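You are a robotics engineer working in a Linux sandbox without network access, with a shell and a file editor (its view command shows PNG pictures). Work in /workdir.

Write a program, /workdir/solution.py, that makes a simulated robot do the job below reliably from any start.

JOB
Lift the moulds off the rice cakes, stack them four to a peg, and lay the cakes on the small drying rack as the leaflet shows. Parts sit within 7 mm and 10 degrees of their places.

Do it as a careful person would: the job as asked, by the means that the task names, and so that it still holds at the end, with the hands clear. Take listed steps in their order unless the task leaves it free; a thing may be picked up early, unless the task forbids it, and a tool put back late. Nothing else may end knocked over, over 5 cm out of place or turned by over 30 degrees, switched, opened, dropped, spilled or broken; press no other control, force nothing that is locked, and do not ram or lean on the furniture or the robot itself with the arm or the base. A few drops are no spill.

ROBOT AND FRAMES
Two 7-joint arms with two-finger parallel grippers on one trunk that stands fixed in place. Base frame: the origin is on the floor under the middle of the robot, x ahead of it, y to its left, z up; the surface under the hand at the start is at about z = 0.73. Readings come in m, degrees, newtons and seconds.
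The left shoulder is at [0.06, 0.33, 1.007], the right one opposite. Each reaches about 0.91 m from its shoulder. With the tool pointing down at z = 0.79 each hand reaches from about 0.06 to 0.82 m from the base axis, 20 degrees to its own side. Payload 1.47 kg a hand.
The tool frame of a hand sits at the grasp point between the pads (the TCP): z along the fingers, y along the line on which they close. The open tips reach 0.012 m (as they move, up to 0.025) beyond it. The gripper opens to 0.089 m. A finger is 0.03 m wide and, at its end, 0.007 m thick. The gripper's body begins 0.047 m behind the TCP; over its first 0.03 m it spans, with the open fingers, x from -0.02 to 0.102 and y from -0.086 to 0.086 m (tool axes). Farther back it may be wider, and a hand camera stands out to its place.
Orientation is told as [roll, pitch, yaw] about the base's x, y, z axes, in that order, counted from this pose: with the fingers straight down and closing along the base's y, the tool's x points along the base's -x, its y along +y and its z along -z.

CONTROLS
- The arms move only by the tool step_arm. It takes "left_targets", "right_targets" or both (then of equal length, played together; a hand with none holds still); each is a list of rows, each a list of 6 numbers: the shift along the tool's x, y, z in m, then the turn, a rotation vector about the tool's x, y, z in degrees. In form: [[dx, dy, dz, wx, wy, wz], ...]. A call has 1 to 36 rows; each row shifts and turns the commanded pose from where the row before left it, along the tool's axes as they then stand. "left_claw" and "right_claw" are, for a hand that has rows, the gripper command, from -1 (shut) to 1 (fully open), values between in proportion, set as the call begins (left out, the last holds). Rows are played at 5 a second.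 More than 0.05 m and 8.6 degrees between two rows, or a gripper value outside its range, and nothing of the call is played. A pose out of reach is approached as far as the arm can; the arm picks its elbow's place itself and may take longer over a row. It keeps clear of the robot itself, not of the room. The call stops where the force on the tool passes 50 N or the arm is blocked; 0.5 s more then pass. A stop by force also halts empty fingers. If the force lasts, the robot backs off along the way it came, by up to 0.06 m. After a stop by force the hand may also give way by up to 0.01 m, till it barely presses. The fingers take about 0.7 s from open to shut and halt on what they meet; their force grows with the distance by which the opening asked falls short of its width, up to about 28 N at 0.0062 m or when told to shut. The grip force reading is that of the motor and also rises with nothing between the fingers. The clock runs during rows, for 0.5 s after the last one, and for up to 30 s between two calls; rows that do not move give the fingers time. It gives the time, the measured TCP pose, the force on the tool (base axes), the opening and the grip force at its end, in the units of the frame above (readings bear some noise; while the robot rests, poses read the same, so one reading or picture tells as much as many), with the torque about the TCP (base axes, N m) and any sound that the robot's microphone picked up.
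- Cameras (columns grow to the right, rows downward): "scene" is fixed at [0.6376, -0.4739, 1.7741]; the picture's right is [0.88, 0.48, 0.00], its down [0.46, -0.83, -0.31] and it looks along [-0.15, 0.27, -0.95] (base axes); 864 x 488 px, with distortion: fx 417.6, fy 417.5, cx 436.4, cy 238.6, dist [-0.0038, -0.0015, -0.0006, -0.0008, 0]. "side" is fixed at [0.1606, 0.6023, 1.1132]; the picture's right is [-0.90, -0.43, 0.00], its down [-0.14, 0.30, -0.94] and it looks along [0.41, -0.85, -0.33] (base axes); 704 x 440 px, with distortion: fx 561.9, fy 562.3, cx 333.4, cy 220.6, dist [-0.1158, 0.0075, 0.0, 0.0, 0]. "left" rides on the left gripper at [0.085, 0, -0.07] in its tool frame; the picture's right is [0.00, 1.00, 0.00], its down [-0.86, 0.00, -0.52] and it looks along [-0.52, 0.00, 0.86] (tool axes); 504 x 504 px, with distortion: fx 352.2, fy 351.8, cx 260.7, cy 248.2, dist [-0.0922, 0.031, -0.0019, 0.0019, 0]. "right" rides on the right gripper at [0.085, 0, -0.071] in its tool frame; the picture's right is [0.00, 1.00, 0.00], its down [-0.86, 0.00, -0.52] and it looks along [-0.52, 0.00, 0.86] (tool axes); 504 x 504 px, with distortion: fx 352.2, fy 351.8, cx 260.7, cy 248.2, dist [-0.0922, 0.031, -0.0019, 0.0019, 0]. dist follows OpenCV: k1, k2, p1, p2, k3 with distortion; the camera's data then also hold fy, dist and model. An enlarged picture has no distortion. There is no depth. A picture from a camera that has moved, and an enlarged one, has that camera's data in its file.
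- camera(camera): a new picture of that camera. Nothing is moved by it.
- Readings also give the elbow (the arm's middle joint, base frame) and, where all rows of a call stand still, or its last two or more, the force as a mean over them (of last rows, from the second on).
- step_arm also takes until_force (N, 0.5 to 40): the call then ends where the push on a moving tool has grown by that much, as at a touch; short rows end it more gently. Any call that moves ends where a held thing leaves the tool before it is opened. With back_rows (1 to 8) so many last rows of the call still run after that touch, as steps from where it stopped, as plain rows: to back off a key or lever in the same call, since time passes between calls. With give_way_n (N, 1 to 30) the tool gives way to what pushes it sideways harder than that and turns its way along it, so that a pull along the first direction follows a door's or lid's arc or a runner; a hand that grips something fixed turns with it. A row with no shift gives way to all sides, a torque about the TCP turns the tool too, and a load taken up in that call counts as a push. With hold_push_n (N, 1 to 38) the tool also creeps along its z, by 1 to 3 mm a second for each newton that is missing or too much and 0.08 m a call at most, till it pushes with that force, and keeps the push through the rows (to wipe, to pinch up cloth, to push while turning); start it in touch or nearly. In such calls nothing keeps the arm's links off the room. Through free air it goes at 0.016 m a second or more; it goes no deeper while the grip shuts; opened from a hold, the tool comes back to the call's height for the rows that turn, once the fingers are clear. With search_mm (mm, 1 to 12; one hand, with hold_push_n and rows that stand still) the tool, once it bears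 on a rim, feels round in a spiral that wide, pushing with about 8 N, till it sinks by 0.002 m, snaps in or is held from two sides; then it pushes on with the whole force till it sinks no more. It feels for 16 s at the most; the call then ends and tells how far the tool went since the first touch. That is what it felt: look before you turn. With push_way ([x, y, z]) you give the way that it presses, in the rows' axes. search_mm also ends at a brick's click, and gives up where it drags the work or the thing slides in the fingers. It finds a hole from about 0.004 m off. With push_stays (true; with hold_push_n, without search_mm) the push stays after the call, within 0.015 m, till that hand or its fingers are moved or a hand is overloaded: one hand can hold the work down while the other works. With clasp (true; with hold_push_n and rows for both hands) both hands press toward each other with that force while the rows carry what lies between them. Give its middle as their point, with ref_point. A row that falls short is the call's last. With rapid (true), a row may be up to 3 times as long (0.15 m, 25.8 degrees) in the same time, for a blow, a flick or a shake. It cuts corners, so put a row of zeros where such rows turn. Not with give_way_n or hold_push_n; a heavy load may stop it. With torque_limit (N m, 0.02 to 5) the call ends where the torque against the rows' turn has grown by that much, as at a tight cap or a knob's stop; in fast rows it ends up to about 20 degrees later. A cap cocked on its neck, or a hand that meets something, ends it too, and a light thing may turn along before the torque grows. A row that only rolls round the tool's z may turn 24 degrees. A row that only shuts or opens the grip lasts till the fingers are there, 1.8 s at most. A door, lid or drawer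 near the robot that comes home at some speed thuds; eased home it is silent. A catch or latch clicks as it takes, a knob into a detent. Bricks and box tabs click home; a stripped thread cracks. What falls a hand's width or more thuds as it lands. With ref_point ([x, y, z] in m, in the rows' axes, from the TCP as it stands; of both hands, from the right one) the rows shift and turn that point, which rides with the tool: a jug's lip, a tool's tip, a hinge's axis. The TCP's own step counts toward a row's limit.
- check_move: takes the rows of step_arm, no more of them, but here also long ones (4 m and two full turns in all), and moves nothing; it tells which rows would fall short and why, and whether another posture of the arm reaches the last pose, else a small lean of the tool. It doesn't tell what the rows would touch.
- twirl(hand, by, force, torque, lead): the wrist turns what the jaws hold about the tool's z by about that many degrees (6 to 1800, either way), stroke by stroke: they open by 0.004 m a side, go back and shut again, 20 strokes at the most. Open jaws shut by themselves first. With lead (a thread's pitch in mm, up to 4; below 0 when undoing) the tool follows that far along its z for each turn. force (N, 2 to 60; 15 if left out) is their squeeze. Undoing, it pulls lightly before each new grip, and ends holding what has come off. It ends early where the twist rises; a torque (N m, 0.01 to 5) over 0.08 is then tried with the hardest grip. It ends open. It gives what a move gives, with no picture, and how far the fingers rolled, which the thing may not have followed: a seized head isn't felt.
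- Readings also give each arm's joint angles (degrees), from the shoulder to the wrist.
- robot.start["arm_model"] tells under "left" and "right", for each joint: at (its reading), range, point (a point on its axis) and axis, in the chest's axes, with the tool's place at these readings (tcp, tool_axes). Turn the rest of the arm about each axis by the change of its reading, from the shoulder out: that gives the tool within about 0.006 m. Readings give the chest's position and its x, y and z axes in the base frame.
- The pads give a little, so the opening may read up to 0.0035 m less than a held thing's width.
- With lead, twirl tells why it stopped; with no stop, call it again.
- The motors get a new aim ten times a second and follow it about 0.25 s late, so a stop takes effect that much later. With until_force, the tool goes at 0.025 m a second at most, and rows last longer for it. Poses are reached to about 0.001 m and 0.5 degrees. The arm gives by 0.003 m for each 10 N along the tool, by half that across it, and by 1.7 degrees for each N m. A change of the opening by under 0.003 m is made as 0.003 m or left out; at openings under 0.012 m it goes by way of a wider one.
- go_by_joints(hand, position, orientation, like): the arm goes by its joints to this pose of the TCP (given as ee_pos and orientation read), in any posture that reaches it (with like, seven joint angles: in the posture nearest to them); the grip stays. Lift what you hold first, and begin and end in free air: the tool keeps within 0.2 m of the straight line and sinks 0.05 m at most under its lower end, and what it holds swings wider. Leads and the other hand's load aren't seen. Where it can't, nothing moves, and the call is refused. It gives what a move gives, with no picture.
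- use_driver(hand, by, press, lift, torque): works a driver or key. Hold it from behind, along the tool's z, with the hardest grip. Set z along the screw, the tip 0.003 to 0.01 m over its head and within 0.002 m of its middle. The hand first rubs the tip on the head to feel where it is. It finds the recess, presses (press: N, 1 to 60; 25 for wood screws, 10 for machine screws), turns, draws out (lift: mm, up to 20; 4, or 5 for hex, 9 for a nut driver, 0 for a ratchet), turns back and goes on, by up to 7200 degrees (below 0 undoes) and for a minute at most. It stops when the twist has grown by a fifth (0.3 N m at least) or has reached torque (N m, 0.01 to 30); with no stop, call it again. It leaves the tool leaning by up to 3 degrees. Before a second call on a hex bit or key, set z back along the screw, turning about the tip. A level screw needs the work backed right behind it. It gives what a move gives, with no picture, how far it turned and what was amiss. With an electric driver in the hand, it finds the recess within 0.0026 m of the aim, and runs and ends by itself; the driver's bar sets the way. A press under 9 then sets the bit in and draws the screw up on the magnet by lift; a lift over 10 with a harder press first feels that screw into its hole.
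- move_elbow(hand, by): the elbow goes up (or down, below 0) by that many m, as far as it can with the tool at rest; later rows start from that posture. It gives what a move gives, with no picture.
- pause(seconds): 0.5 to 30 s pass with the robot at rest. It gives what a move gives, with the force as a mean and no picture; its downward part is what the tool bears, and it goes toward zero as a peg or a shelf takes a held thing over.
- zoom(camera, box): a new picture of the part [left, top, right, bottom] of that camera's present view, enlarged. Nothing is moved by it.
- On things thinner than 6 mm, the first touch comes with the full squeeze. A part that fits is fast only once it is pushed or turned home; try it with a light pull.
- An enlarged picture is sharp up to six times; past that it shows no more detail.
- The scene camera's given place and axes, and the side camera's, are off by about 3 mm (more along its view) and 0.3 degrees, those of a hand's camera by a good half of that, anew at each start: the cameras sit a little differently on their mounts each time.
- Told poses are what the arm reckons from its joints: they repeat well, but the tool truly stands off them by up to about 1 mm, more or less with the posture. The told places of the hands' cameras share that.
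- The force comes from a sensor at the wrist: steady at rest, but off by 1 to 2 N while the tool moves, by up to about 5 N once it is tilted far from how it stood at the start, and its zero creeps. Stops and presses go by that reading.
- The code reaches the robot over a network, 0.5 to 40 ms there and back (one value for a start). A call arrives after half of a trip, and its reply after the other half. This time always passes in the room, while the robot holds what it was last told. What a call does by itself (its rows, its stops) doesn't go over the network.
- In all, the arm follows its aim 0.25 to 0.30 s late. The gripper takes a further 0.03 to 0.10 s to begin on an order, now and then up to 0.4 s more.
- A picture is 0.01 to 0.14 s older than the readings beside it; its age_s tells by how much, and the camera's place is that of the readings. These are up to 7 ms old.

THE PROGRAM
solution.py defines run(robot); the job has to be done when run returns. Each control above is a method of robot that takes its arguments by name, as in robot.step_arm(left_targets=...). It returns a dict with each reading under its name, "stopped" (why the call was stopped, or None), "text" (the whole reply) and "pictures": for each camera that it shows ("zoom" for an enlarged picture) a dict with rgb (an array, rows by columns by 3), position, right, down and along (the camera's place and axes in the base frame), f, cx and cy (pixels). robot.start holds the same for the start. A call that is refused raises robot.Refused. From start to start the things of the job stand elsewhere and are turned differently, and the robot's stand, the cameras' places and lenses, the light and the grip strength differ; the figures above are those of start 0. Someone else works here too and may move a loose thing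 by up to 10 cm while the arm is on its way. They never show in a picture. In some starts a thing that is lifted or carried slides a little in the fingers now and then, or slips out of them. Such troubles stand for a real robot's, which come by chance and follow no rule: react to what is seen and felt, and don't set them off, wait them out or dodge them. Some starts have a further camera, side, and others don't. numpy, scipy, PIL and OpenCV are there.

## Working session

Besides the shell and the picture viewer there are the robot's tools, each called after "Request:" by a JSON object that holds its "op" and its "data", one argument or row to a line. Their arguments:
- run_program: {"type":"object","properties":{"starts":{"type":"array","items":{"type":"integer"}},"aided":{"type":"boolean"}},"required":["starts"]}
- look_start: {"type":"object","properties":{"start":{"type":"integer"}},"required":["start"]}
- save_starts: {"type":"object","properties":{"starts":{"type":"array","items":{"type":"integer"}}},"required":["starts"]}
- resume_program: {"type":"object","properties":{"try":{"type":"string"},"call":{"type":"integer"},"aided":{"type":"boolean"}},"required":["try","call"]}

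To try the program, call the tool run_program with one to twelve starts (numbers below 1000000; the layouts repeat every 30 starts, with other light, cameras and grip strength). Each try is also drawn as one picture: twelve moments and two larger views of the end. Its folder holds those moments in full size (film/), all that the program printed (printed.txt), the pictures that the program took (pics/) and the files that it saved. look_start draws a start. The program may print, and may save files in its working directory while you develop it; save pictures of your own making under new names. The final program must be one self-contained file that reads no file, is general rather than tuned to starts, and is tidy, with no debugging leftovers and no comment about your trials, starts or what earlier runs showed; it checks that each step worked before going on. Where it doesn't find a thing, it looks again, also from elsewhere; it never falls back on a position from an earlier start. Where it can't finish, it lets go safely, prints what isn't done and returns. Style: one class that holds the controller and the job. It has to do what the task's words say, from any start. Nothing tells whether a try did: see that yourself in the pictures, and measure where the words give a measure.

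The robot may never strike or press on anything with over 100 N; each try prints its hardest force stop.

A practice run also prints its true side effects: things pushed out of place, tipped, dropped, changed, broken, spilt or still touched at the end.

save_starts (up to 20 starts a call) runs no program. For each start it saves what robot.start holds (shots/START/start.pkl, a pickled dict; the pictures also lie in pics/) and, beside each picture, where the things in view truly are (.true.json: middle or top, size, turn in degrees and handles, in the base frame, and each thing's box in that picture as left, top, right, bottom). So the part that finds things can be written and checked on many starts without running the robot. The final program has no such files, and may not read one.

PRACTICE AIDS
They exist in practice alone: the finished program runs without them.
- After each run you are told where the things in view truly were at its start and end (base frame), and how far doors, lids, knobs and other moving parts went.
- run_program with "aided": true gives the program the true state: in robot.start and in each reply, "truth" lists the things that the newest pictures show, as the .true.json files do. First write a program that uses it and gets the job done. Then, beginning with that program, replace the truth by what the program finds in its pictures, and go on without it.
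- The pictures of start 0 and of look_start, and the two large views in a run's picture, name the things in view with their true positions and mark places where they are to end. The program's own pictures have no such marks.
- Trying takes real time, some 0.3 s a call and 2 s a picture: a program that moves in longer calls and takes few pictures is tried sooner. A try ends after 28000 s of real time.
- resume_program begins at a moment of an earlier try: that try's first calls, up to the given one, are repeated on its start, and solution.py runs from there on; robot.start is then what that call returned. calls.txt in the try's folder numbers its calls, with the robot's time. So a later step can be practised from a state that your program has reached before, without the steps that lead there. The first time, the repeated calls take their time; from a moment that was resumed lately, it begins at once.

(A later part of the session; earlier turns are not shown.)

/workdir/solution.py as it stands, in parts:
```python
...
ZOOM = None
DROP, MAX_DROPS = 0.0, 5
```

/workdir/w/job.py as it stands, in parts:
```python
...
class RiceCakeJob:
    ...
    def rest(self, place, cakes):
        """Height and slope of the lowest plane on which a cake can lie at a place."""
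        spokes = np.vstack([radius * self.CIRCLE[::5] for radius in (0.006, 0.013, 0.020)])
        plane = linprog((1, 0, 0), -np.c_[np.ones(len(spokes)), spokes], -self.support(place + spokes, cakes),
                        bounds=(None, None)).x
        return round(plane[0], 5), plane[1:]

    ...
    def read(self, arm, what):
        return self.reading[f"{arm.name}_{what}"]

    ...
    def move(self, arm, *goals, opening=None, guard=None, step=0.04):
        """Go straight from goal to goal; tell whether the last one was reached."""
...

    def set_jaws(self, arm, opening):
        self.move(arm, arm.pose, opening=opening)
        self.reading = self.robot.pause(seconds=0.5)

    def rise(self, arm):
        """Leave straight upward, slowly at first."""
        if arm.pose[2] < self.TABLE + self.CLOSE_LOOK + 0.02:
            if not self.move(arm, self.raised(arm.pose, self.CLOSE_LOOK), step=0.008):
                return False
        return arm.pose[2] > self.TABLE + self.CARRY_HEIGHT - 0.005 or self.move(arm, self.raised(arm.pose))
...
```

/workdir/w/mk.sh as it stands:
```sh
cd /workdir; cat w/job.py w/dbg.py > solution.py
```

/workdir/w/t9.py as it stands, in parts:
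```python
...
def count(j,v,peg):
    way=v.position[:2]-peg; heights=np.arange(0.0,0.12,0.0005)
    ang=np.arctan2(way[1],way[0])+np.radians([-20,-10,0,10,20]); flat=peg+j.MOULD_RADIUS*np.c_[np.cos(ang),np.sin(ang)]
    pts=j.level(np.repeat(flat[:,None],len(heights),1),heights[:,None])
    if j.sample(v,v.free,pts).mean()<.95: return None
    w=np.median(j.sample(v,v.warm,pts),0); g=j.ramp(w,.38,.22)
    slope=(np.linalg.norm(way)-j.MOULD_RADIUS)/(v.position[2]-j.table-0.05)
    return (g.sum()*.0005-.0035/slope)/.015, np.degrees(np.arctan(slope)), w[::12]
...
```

View /tmp/a.png

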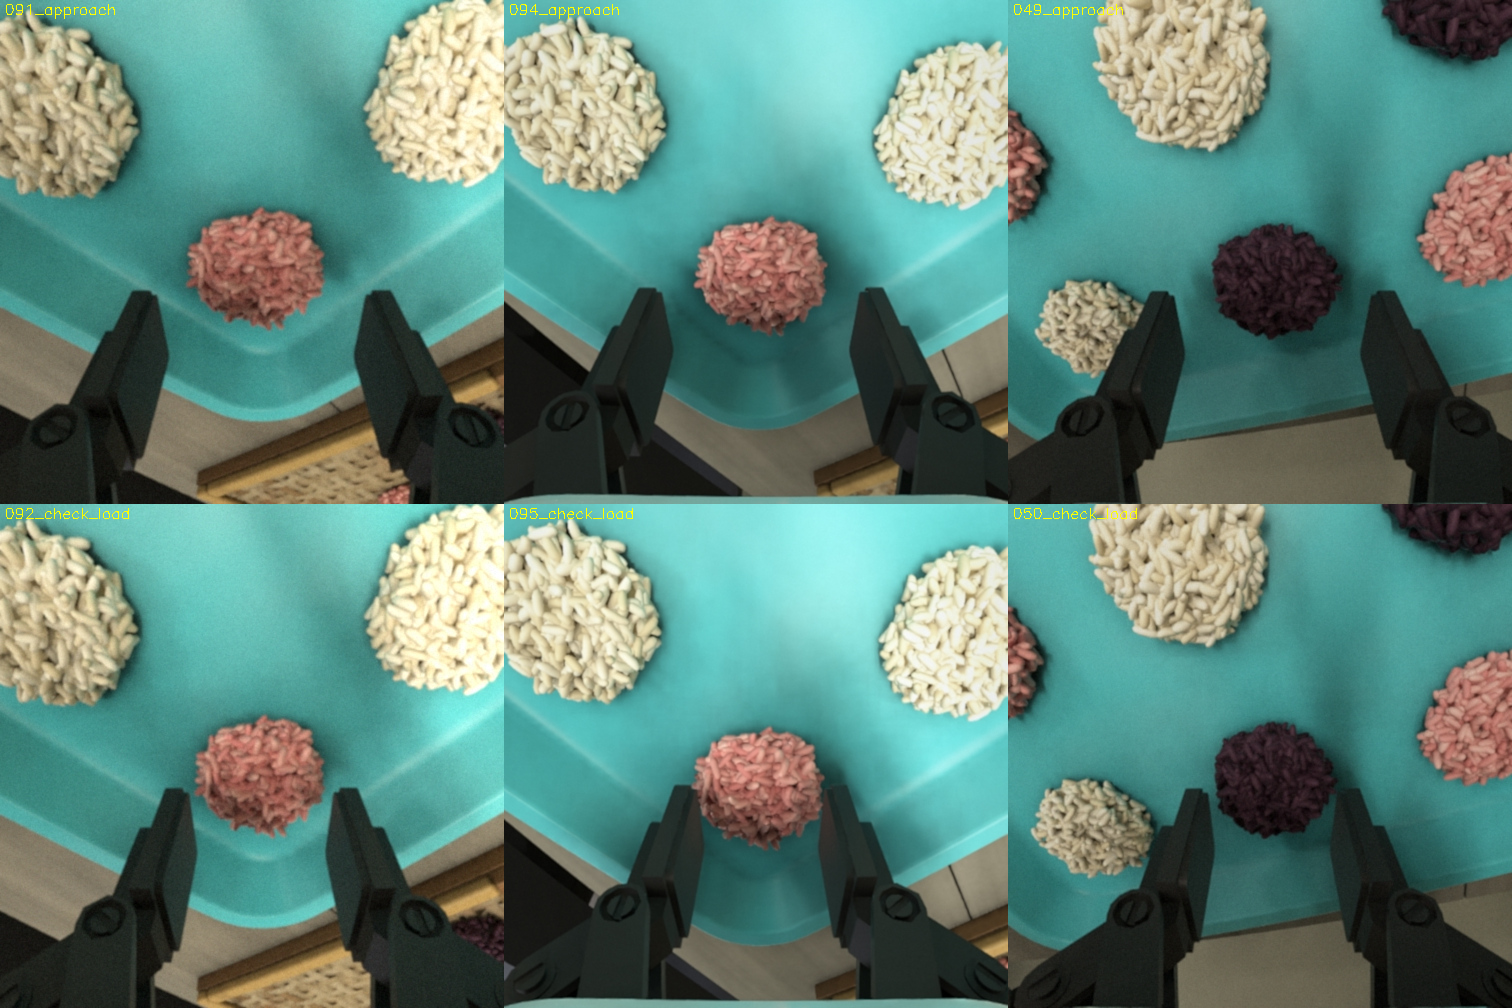

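```bash
cd /workdir/runs; for s in 118 124; do grep -n "TRANSFER\|RESULT\|INSPECT" 024_start$s/log.txt | tail -12 | cut -c1-150; grep END 024_start$s/log.txt; done; cd ../w; python - <<'E'
s=open('job.py').read()
a='''    def set_jaws(self, arm, opening):
        self.move(arm, arm.pose, opening=opening)
        self.reading = self.robot.pause(seconds=0.5)
'''
b='''    def set_jaws(self, arm, opening):
        """Open or close the jaws, and see that they have come to rest."""
        self.move(arm, arm.pose, opening=opening)
        for _ in range(4):
            width, force = self.read(arm, "grip_width"), self.read(arm, "grasp_force")
            self.reading = self.robot.pause(seconds=0.5)
            if abs(self.read(arm, "grip_width") - width) < 0.0005 and abs(self.read(arm, "grasp_force") - force) < 2.5:
                return
'''
assert s.count(a)==1; open('job.py','w').write(s.replace(a,b))
E
awk 'length>120' job.py
```

```text
511:  RESULT seen [array([-0.8,  0. ])] true []
512:TRANSFER black [ 0.519 -0.2  ] off [ 0.1 -0.  17.1] right cost 12.8 pose [  0.518  -0.2     0.77  150.773   4.   ] slot [0.035 0.035] t=614.7
541:  RESULT seen [array([-1.9,  1.1])] true []
542:TRANSFER white [ 0.415 -0.583] off [ 0.   0.  16.1] right cost 1.3 pose [  0.415  -0.583   0.758 227.003   0.   ] slot [ 0.035 -0.104] t=652.6
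570:  RESULT seen [array([-2.6,  0.8])] true []
571:TRANSFER white [ 0.497 -0.492] off [ 0.   0.  16.1] right cost 4.2 pose [  0.497  -0.492   0.758 129.611   0.   ] slot [-0.035 -0.104] t=686.1
599:  RESULT seen [array([-1.5,  0.3])] true []
600:TRANSFER white [0.4   0.239] off [ 0.   0.  16.1] left cost 6.8 pose [  0.4     0.239   0.758 209.971   0.   ] slot [ 0.104 -0.104] t=719.5
632:  RESULT seen [array([-0.7,  1.9])] true []
633:TRANSFER white [0.454 0.13 ] off [ 0.   0.  16.1] left cost 11.4 pose [  0.454   0.13    0.758 205.596   0.   ] slot [-0.104 -0.104] t=760.3
661:  RESULT seen [array([ 0.1, -0.6])] true []
662:INSPECT ()
END 820.1 [('b', [-1.8, 0.1]), ('b', [-1.1, -0.7]), ('b', [-1.8, -0.1]), ('b', [-1.7, 0.7]), ('p', [0.1, 1.8]), ('p', [-1.7, 1.1]), ('p', [0.3, -0.2]), ('p', [-1.0, 1.0]), ('w', [-0.1, 1.4]), ('w', [-1.6, 0.7]), ('w', [-0.8, 1.2]), ('w', [-0.9, 1.2])]
510:TRANSFER white [ 0.385 -0.494] off [ 0.   0.  16.1] right cost 4.8 pose [  0.385  -0.494   0.758 273.296   0.   ] slot [-0.035 -0.104] t=621.6
538:  RESULT seen [array([ 0.9, -1.2])] true []
539:TRANSFER white [0.298 0.157] off [ 0.   0.  16.1] right cost 5.3 pose [  0.298   0.157   0.758 318.967   0.   ] slot [ 0.035 -0.104] t=655.2
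567:  RESULT seen [array([ 1.3, -0.8])] true []
568:TRANSFER white [ 0.301 -0.58 ] off [ 0.1 -0.  17.1] right cost 13.4 pose [  0.3    -0.581   0.759 223.855   4.   ] slot [-0.104 -0.104] t=689.1
596:  RESULT seen [array([2.2, 1.3])] true []
597:TRANSFER white [0.391 0.078] off [ 0.   0.  16.1] left cost 13.4 pose [ 0.391  0.078  0.758 52.641  0.   ] slot [ 0.104 -0.104] t=723.2
626:  RESULT seen [array([-0.3, -0.1])] true []
627:INSPECT ()
653:TRANSFER pink [ 0.4   -0.126] off [ 0.   0.  16.1] right cost 0.0 pose [  0.4    -0.126   0.769 241.023   0.   ] slot [ 0.104 -0.035] t=783.2
681:  RESULT seen [array([-0.5, -0.3])] true []
682:INSPECT ()
END 834.6 [('b', [2.7, 0.0]), ('b', [0.0, 1.1]), ('b', [1.1, -1.2]), ('b', [0.8, 1.1]), ('p', [1.4, -1.6]), ('p', [-0.9, -0.9]), ('p', [-0.3, -2.3]), ('p', [-2.2, -0.5]), ('w', [2.2, 1.4]), ('w', [1.3, -1.5]), ('w', [2.1, -0.8]), ('w', [1.1, -0.4])]
```

```bash
cd /workdir; sh w/mk.sh; sed -i 's/^DROP, MAX_DROPS = 0.0, 5/DROP, MAX_DROPS = 0.3, 4/' solution.py; tail -1 solution.py
```

```text
DROP, MAX_DROPS = 0.3, 4
```

Request:
{"op": "run_program", "data": {
  "starts": [1,6,22,25,28,9],
  "aided": true
}}

```text
start 1: the program ran to its end; ended at 1286 s after 560 calls; force stops 0; side effects: none; picture: runs/025_start1/film.png
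truly, at the start (base frame, m): small drying rack middle [0.487, -0.229, 0.776], turned -79.0 degrees; white rice cake middle [0.352, 0.151, 0.742], turned -78.0 degrees; pink rice cake middle [0.37, 0.067, 0.742], turned -11.0 degrees; black rice cake middle [0.436, 0.169, 0.742], turned 56.0 degrees; deep ring mould middle [0.436, 0.169, 0.74], turned -78.0 degrees; white rice cake middle [0.454, 0.085, 0.742], turned 123.0 degrees; deep ring mould middle [0.454, 0.085, 0.74], turned -78.0 degrees; pink rice cake middle [0.52, 0.187, 0.742], turned -170.0 degrees; deep ring mould middle [0.52, 0.187, 0.74], turned -78.0 degrees; black rice cake middle [0.538, 0.103, 0.742], turned -103.0 degrees; deep ring mould middle [0.538, 0.103, 0.74], turned -78.0 degrees; pink rice cake middle [0.361, -0.526, 0.742], turned -50.0 degrees; white rice cake middle [0.357, -0.612, 0.742], turned 17.0 degrees; white rice cake middle [0.447, -0.53, 0.742], turned 84.0 degrees; deep ring mould middle [0.447, -0.53, 0.74], turned -92.0 degrees; black rice cake middle [0.443, -0.616, 0.742], turned 151.0 degrees
truly, at the end (base frame, m): small drying rack middle [0.487, -0.229, 0.776], turned -79.0 degrees; white rice cake middle [0.406, -0.351, 0.753], turned -81.0 degrees; pink rice cake middle [0.433, -0.132, 0.753], turned -5.0 degrees; black rice cake middle [0.513, -0.189, 0.753], turned 28.0 degrees; deep ring mould middle [0.608, -0.276, 0.756], turned -79.0 degrees; white rice cake middle [0.378, -0.214, 0.753], turned 95.0 degrees; deep ring mould middle [0.582, -0.14, 0.801], turned 119.0 degrees; pink rice cake middle [0.472, -0.337, 0.753], turned -168.0 degrees; deep ring mould middle [0.609, -0.276, 0.801], turned -79.0 degrees; black rice cake middle [0.502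, -0.121, 0.753], turned -105.0 degrees; deep ring mould middle [0.583, -0.139, 0.771], turned -78.0 degrees; pink rice cake middle [0.447, -0.202, 0.753], turned -52.0 degrees; white rice cake middle [0.365, -0.145, 0.753], turned 16.0 degrees; white rice cake middle [0.391, -0.284, 0.753], turned 50.0 degrees; deep ring mould middle [0.582, -0.141, 0.756], turned -95.0 degrees; black rice cake middle [0.541, -0.326, 0.753], turned 150.0 degrees
All moulds are stacked and all cakes laid out.

start 6: the program ran to its end; ended at 1235 s after 524 calls; force stops 0; side effects: none; picture: runs/025_start6/film.png
truly, at the start (base frame, m): small drying rack middle [0.511, -0.223, 0.776], turned -170.0 degrees; white rice cake middle [0.41, 0.149, 0.742], turned -90.0 degrees; pink rice cake middle [0.409, 0.063, 0.742], turned -23.0 degrees; black rice cake middle [0.496, 0.149, 0.742], turned 44.0 degrees; deep ring mould middle [0.496, 0.149, 0.74], turned -90.0 degrees; white rice cake middle [0.495, 0.063, 0.742], turned 111.0 degrees; deep ring mould middle [0.495, 0.063, 0.74], turned -90.0 degrees; pink rice cake middle [0.582, 0.149, 0.742], turned 178.0 degrees; deep ring mould middle [0.582, 0.149, 0.74], turned -90.0 degrees; black rice cake middle [0.581, 0.063, 0.742], turned -115.0 degrees; deep ring mould middle [0.581, 0.063, 0.74], turned -90.0 degrees; pink rice cake middle [0.47, -0.527, 0.742], turned -44.0 degrees; white rice cake middle [0.476, -0.613, 0.742], turned 23.0 degrees; white rice cake middle [0.556, -0.521, 0.742], turned 90.0 degrees; deep ring mould middle [0.556, -0.521, 0.74], turned -86.0 degrees; black rice cake middle [0.562, -0.607, 0.742], turned 157.0 degrees
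truly, at the end (base frame, m): small drying rack middle [0.511, -0.222, 0.776], turned -170.0 degrees; white rice cake middle [0.391, -0.138, 0.753], turned -41.0 degrees; pink rice cake middle [0.541, -0.18, 0.753], turned -24.0 degrees; black rice cake middle [0.621, -0.239, 0.753], turned 43.0 degrees; deep ring mould middle [0.597, -0.319, 0.771], turned -94.0 degrees; white rice cake middle [0.46, -0.125, 0.753], turned 111.0 degrees; deep ring mould middle [0.462, -0.343, 0.786], turned 106.0 degrees; pink rice cake middle [0.403, -0.207, 0.753], turned 170.0 degrees; deep ring mould middle [0.461, -0.345, 0.756], turned -88.0 degrees; black rice cake middle [0.552, -0.25, 0.753], turned -120.0 degrees; deep ring mould middle [0.6, -0.319, 0.756], turned -104.0 degrees; pink rice cake middle [0.471, -0.194, 0.753], turned -46.0 degrees; white rice cake middle [0.528, -0.114, 0.753], turned 60.0 degrees; white rice cake middle [0.597, -0.103, 0.753], turned 88.0 degrees; deep ring mould middle [0.6, -0.319, 0.801], turned -87.0 degrees; black rice cake middle [0.415, -0.275, 0.753], turned 165.0 degrees
All moulds are stacked and all cakes laid out.

start 22: the program ran to its end; ended at 1148 s after 537 calls; force stops 0; side effects: none; picture: runs/025_start22/film.png
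truly, at the start (base frame, m): small drying rack middle [0.444, -0.115, 0.776], turned -86.0 degrees; white rice cake middle [0.334, 0.265, 0.742], turned -82.0 degrees; pink rice cake middle [0.346, 0.179, 0.742], turned -15.0 degrees; black rice cake middle [0.42, 0.276, 0.742], turned 52.0 degrees; deep ring mould middle [0.42, 0.276, 0.74], turned -82.0 degrees; white rice cake middle [0.431, 0.191, 0.742], turned 119.0 degrees; deep ring mould middle [0.431, 0.191, 0.74], turned -82.0 degrees; pink rice cake middle [0.505, 0.288, 0.742], turned -174.0 degrees; deep ring mould middle [0.505, 0.288, 0.74], turned -82.0 degrees; black rice cake middle [0.517, 0.203, 0.742], turned -107.0 degrees; deep ring mould middle [0.517, 0.203, 0.74], turned -82.0 degrees; pink rice cake middle [0.32, -0.429, 0.742], turned -53.0 degrees; white rice cake middle [0.313, -0.515, 0.742], turned 14.0 degrees; white rice cake middle [0.406, -0.436, 0.742], turned 81.0 degrees; deep ring mould middle [0.406, -0.436, 0.74], turned -95.0 degrees; black rice cake middle [0.399, -0.522, 0.742], turned 148.0 degrees
truly, at the end (base frame, m): small drying rack middle [0.444, -0.117, 0.776], turned -87.0 degrees; white rice cake middle [0.341, -0.088, 0.753], turned -105.0 degrees; pink rice cake middle [0.412, -0.154, 0.753], turned -18.0 degrees; black rice cake middle [0.472, -0.011, 0.753], turned 52.0 degrees; deep ring mould middle [0.55, -0.04, 0.771], turned -82.0 degrees; white rice cake middle [0.347, -0.228, 0.753], turned 167.0 degrees; deep ring mould middle [0.556, -0.181, 0.771], turned -83.0 degrees; pink rice cake middle [0.416, -0.223, 0.753], turned -173.0 degrees; deep ring mould middle [0.549, -0.043, 0.786], turned -84.0 degrees; black rice cake middle [0.477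, -0.081, 0.753], turned -137.0 degrees; deep ring mould middle [0.557, -0.182, 0.786], turned -84.0 degrees; pink rice cake middle [0.409, -0.084, 0.753], turned -50.0 degrees; white rice cake middle [0.336, -0.018, 0.753], turned -21.0 degrees; white rice cake middle [0.343, -0.159, 0.753], turned 62.0 degrees; deep ring mould middle [0.548, -0.041, 0.801], turned -93.0 degrees; black rice cake middle [0.486, -0.222, 0.753], turned 96.0 degrees
All moulds are stacked and all cakes laid out.

start 25: the program ran to its end; ended at 1142 s after 505 calls; force stops 0; side effects: none; picture: runs/025_start25/film.png
truly, at the start (base frame, m): small drying rack middle [0.407, -0.234, 0.776], turned 82.0 degrees; white rice cake middle [0.378, 0.149, 0.742], turned -79.0 degrees; pink rice cake middle [0.394, 0.064, 0.742], turned -12.0 degrees; black rice cake middle [0.462, 0.165, 0.742], turned 55.0 degrees; deep ring mould middle [0.462, 0.165, 0.74], turned -79.0 degrees; white rice cake middle [0.479, 0.081, 0.742], turned 122.0 degrees; deep ring mould middle [0.479, 0.081, 0.74], turned -79.0 degrees; pink rice cake middle [0.546, 0.182, 0.742], turned -171.0 degrees; deep ring mould middle [0.546, 0.182, 0.74], turned -79.0 degrees; black rice cake middle [0.563, 0.098, 0.742], turned -104.0 degrees; deep ring mould middle [0.563, 0.098, 0.74], turned -79.0 degrees; pink rice cake middle [0.31, -0.536, 0.742], turned -45.0 degrees; white rice cake middle [0.315, -0.621, 0.742], turned 22.0 degrees; white rice cake middle [0.396, -0.531, 0.742], turned 89.0 degrees; deep ring mould middle [0.396, -0.531, 0.74], turned -87.0 degrees; black rice cake middle [0.401, -0.617, 0.742], turned 156.0 degrees
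truly, at the end (base frame, m): small drying rack middle [0.407, -0.234, 0.776], turned 82.0 degrees; white rice cake middle [0.524, -0.145, 0.753], turned -106.0 degrees; pink rice cake middle [0.456, -0.137, 0.753], turned -38.0 degrees; black rice cake middle [0.378, -0.195, 0.753], turned 65.0 degrees; deep ring mould middle [0.288, -0.289, 0.786], turned -75.0 degrees; white rice cake middle [0.515, -0.213, 0.753], turned 122.0 degrees; deep ring mould middle [0.289, -0.289, 0.756], turned -81.0 degrees; pink rice cake middle [0.447, -0.205, 0.753], turned -170.0 degrees; deep ring mould middle [0.288, -0.289, 0.801], turned -86.0 degrees; black rice cake middle [0.387, -0.127, 0.753], turned -73.0 degrees; deep ring mould middle [0.308, -0.149, 0.756], turned -75.0 degrees; pink rice cake middle [0.427, -0.343, 0.753], turned -46.0 degrees; white rice cake middle [0.495, -0.352, 0.753], turned 17.0 degrees; white rice cake middle [0.506, -0.283, 0.753], turned 148.0 degrees; deep ring mould middle [0.29, -0.289, 0.771], turned -84.0 degrees; black rice cake middle [0.367, -0.265, 0.753], turned 156.0 degrees
All moulds are stacked and all cakes laid out.

start 28: the program ran to its end; ended at 1079 s after 525 calls; force stops 0; side effects: none; picture: runs/025_start28/film.png
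truly, at the start (base frame, m): small drying rack middle [0.481, -0.167, 0.776], turned -91.0 degrees; white rice cake middle [0.4, 0.237, 0.742], turned -108.0 degrees; pink rice cake middle [0.373, 0.155, 0.742], turned -41.0 degrees; black rice cake middle [0.481, 0.21, 0.742], turned 26.0 degrees; deep ring mould middle [0.481, 0.21, 0.74], turned -108.0 degrees; white rice cake middle [0.454, 0.128, 0.742], turned 93.0 degrees; deep ring mould middle [0.454, 0.128, 0.74], turned -108.0 degrees; pink rice cake middle [0.563, 0.183, 0.742], turned 160.0 degrees; deep ring mould middle [0.563, 0.183, 0.74], turned -108.0 degrees; black rice cake middle [0.536, 0.101, 0.742], turned -133.0 degrees; deep ring mould middle [0.536, 0.101, 0.74], turned -108.0 degrees; pink rice cake middle [0.41, -0.499, 0.742], turned -44.0 degrees; white rice cake middle [0.415, -0.585, 0.742], turned 23.0 degrees; white rice cake middle [0.496, -0.494, 0.742], turned 90.0 degrees; deep ring mould middle [0.496, -0.494, 0.74], turned -86.0 degrees; black rice cake middle [0.501, -0.58, 0.742], turned 157.0 degrees
truly, at the end (base frame, m): small drying rack middle [0.481, -0.167, 0.776], turned -91.0 degrees; white rice cake middle [0.377, -0.27, 0.753], turned -140.0 degrees; pink rice cake middle [0.45, -0.061, 0.753], turned -35.0 degrees; black rice cake middle [0.515, -0.272, 0.753], turned 41.0 degrees; deep ring mould middle [0.592, -0.098, 0.771], turned -107.0 degrees; white rice cake middle [0.38, -0.13, 0.753], turned 128.0 degrees; deep ring mould middle [0.592, -0.099, 0.786], turned -112.0 degrees; pink rice cake middle [0.448, -0.201, 0.753], turned 145.0 degrees; deep ring mould middle [0.594, -0.099, 0.801], turned -89.0 degrees; black rice cake middle [0.517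, -0.203, 0.753], turned -100.0 degrees; deep ring mould middle [0.594, -0.1, 0.756], turned -75.0 degrees; pink rice cake middle [0.446, -0.269, 0.753], turned -63.0 degrees; white rice cake middle [0.381, -0.062, 0.753], turned 22.0 degrees; white rice cake middle [0.38, -0.2, 0.753], turned 118.0 degrees; deep ring mould middle [0.589, -0.239, 0.771], turned -85.0 degrees; black rice cake middle [0.517, -0.064, 0.753], turned 156.0 degrees
All moulds are stacked and all cakes laid out.

start 9: the program ran to its end; ended at 1013 s after 494 calls; force stops 0; side effects: none; picture: runs/025_start9/film.png
truly, at the start (base frame, m): small drying rack middle [0.52, -0.291, 0.776], turned -8.0 degrees; white rice cake middle [0.466, 0.09, 0.742], turned -93.0 degrees; pink rice cake middle [0.461, 0.004, 0.742], turned -26.0 degrees; black rice cake middle [0.552, 0.085, 0.742], turned 41.0 degrees; deep ring mould middle [0.552, 0.085, 0.74], turned -93.0 degrees; white rice cake middle [0.547, -0.001, 0.742], turned 108.0 degrees; deep ring mould middle [0.547, -0.001, 0.74], turned -93.0 degrees; pink rice cake middle [0.638, 0.08, 0.742], turned 175.0 degrees; deep ring mould middle [0.638, 0.08, 0.74], turned -93.0 degrees; black rice cake middle [0.633, -0.006, 0.742], turned -118.0 degrees; deep ring mould middle [0.633, -0.006, 0.74], turned -93.0 degrees; pink rice cake middle [0.505, -0.559, 0.742], turned -55.0 degrees; white rice cake middle [0.494, -0.645, 0.742], turned 12.0 degrees; white rice cake middle [0.59, -0.57, 0.742], turned 79.0 degrees; deep ring mould middle [0.59, -0.57, 0.74], turned -97.0 degrees; black rice cake middle [0.579, -0.655, 0.742], turned 146.0 degrees
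truly, at the end (base frame, m): small drying rack middle [0.52, -0.291, 0.776], turned -8.0 degrees; white rice cake middle [0.402, -0.379, 0.753], turned -140.0 degrees; pink rice cake middle [0.412, -0.31, 0.753], turned -26.0 degrees; black rice cake middle [0.421, -0.242, 0.753], turned 35.0 degrees; deep ring mould middle [0.605, -0.192, 0.786], turned -97.0 degrees; white rice cake middle [0.609, -0.411, 0.753], turned 103.0 degrees; deep ring mould middle [0.466, -0.173, 0.756], turned -91.0 degrees; pink rice cake middle [0.618, -0.34, 0.753], turned 169.0 degrees; deep ring mould middle [0.466, -0.172, 0.801], turned -93.0 degrees; black rice cake middle [0.561, -0.264, 0.753], turned -117.0 degrees; deep ring mould middle [0.605, -0.191, 0.771], turned -97.0 degrees; pink rice cake middle [0.551, -0.33, 0.753], turned -58.0 degrees; white rice cake middle [0.54, -0.399, 0.753], turned -13.0 degrees; white rice cake middle [0.47, -0.39, 0.753], turned 80.0 degrees; deep ring mould middle [0.467, -0.174, 0.771], turned -97.0 degrees; black rice cake middle [0.491, -0.251, 0.753], turned 174.0 degrees
All moulds are stacked and all cakes laid out.
```

```bash
cd /workdir; for d in runs/025_*; do echo $d drops $(grep -c "^DROP" $d/log.txt) transfers $(grep -c TRANSFER $d/log.txt) asides $(grep -c SET_ASIDE $d/log.txt) tb $(grep -c Traceback $d/log.txt); done; grep -H "in hand \[" runs/025*/log.txt | python3 -c "
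import sys,re
import numpy as np
for l in sys.stdin:
    m=re.findall(r'\[([^\]]*)\]',l)
    a,b=[np.array(x.split(),float) for x in m[:2]]
    if np.abs(a-b)[:3].max()>4 or abs(a[3:]-b[3:]).max()>4: print(l.strip()[5:])
"; cp w/job.py w/job_v7.py; cp w/job.py solution.py; python -m pyflakes solution.py 2>&1 | head; grep -n -i "truth\|debug\|open(\|start [0-9]\|trial" solution.py; md5sum solution.py
```

```text
runs/025_start1 drops 4 transfers 29 asides 3 tb 0
runs/025_start22 drops 4 transfers 23 asides 1 tb 0
runs/025_start25 drops 4 transfers 23 asides 0 tb 0
runs/025_start28 drops 4 transfers 26 asides 1 tb 0
runs/025_start6 drops 4 transfers 25 asides 2 tb 0
runs/025_start9 drops 4 transfers 24 asides 0 tb 0
025_start1/log.txt:    in hand [  0.8   0.   19.6 -12.    0. ] -> [ 1.1  1.3 19.3 13.1 -1.3]
025_start1/log.txt:    in hand [ 0.   0.  16.7  0.   0. ] -> [ -1.9  -0.4  17.7 -19.6  10.8]
025_start1/log.txt:    in hand [ -1.9  -0.4  17.7 -16.   10.8] -> [ -0.5  -0.1  16.7 -20.2  11.2]
025_start28/log.txt:    in hand [-0.4 -0.  18.7  8.   0. ] -> [ 0.1 -1.1 17.5 44.4 -0. ]
025_start28/log.txt:    in hand [ 0.1 -1.1 17.5 16.  -0. ] -> [ 0.7 -1.1 17.3 44.2  0. ]
025_start6/log.txt:    in hand [ 0.   0.  16.7  0.   0. ] -> [-0.3 -0.6 16.9 -3.9  7.1]
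025_start6/log.txt:    in hand [ 0.   0.  16.7  0.   0. ] -> [ 0.4  0.2 15.6 29.6 -2.5]
025_start6/log.txt:    in hand [ 0.4  0.2 15.6 16.  -2.5] -> [ 1.2  0.5 15.6 30.6 -1.4]
python3.13: No module named pyflakes
37b40708d0bf68c2a21872753826971d  solution.py
```

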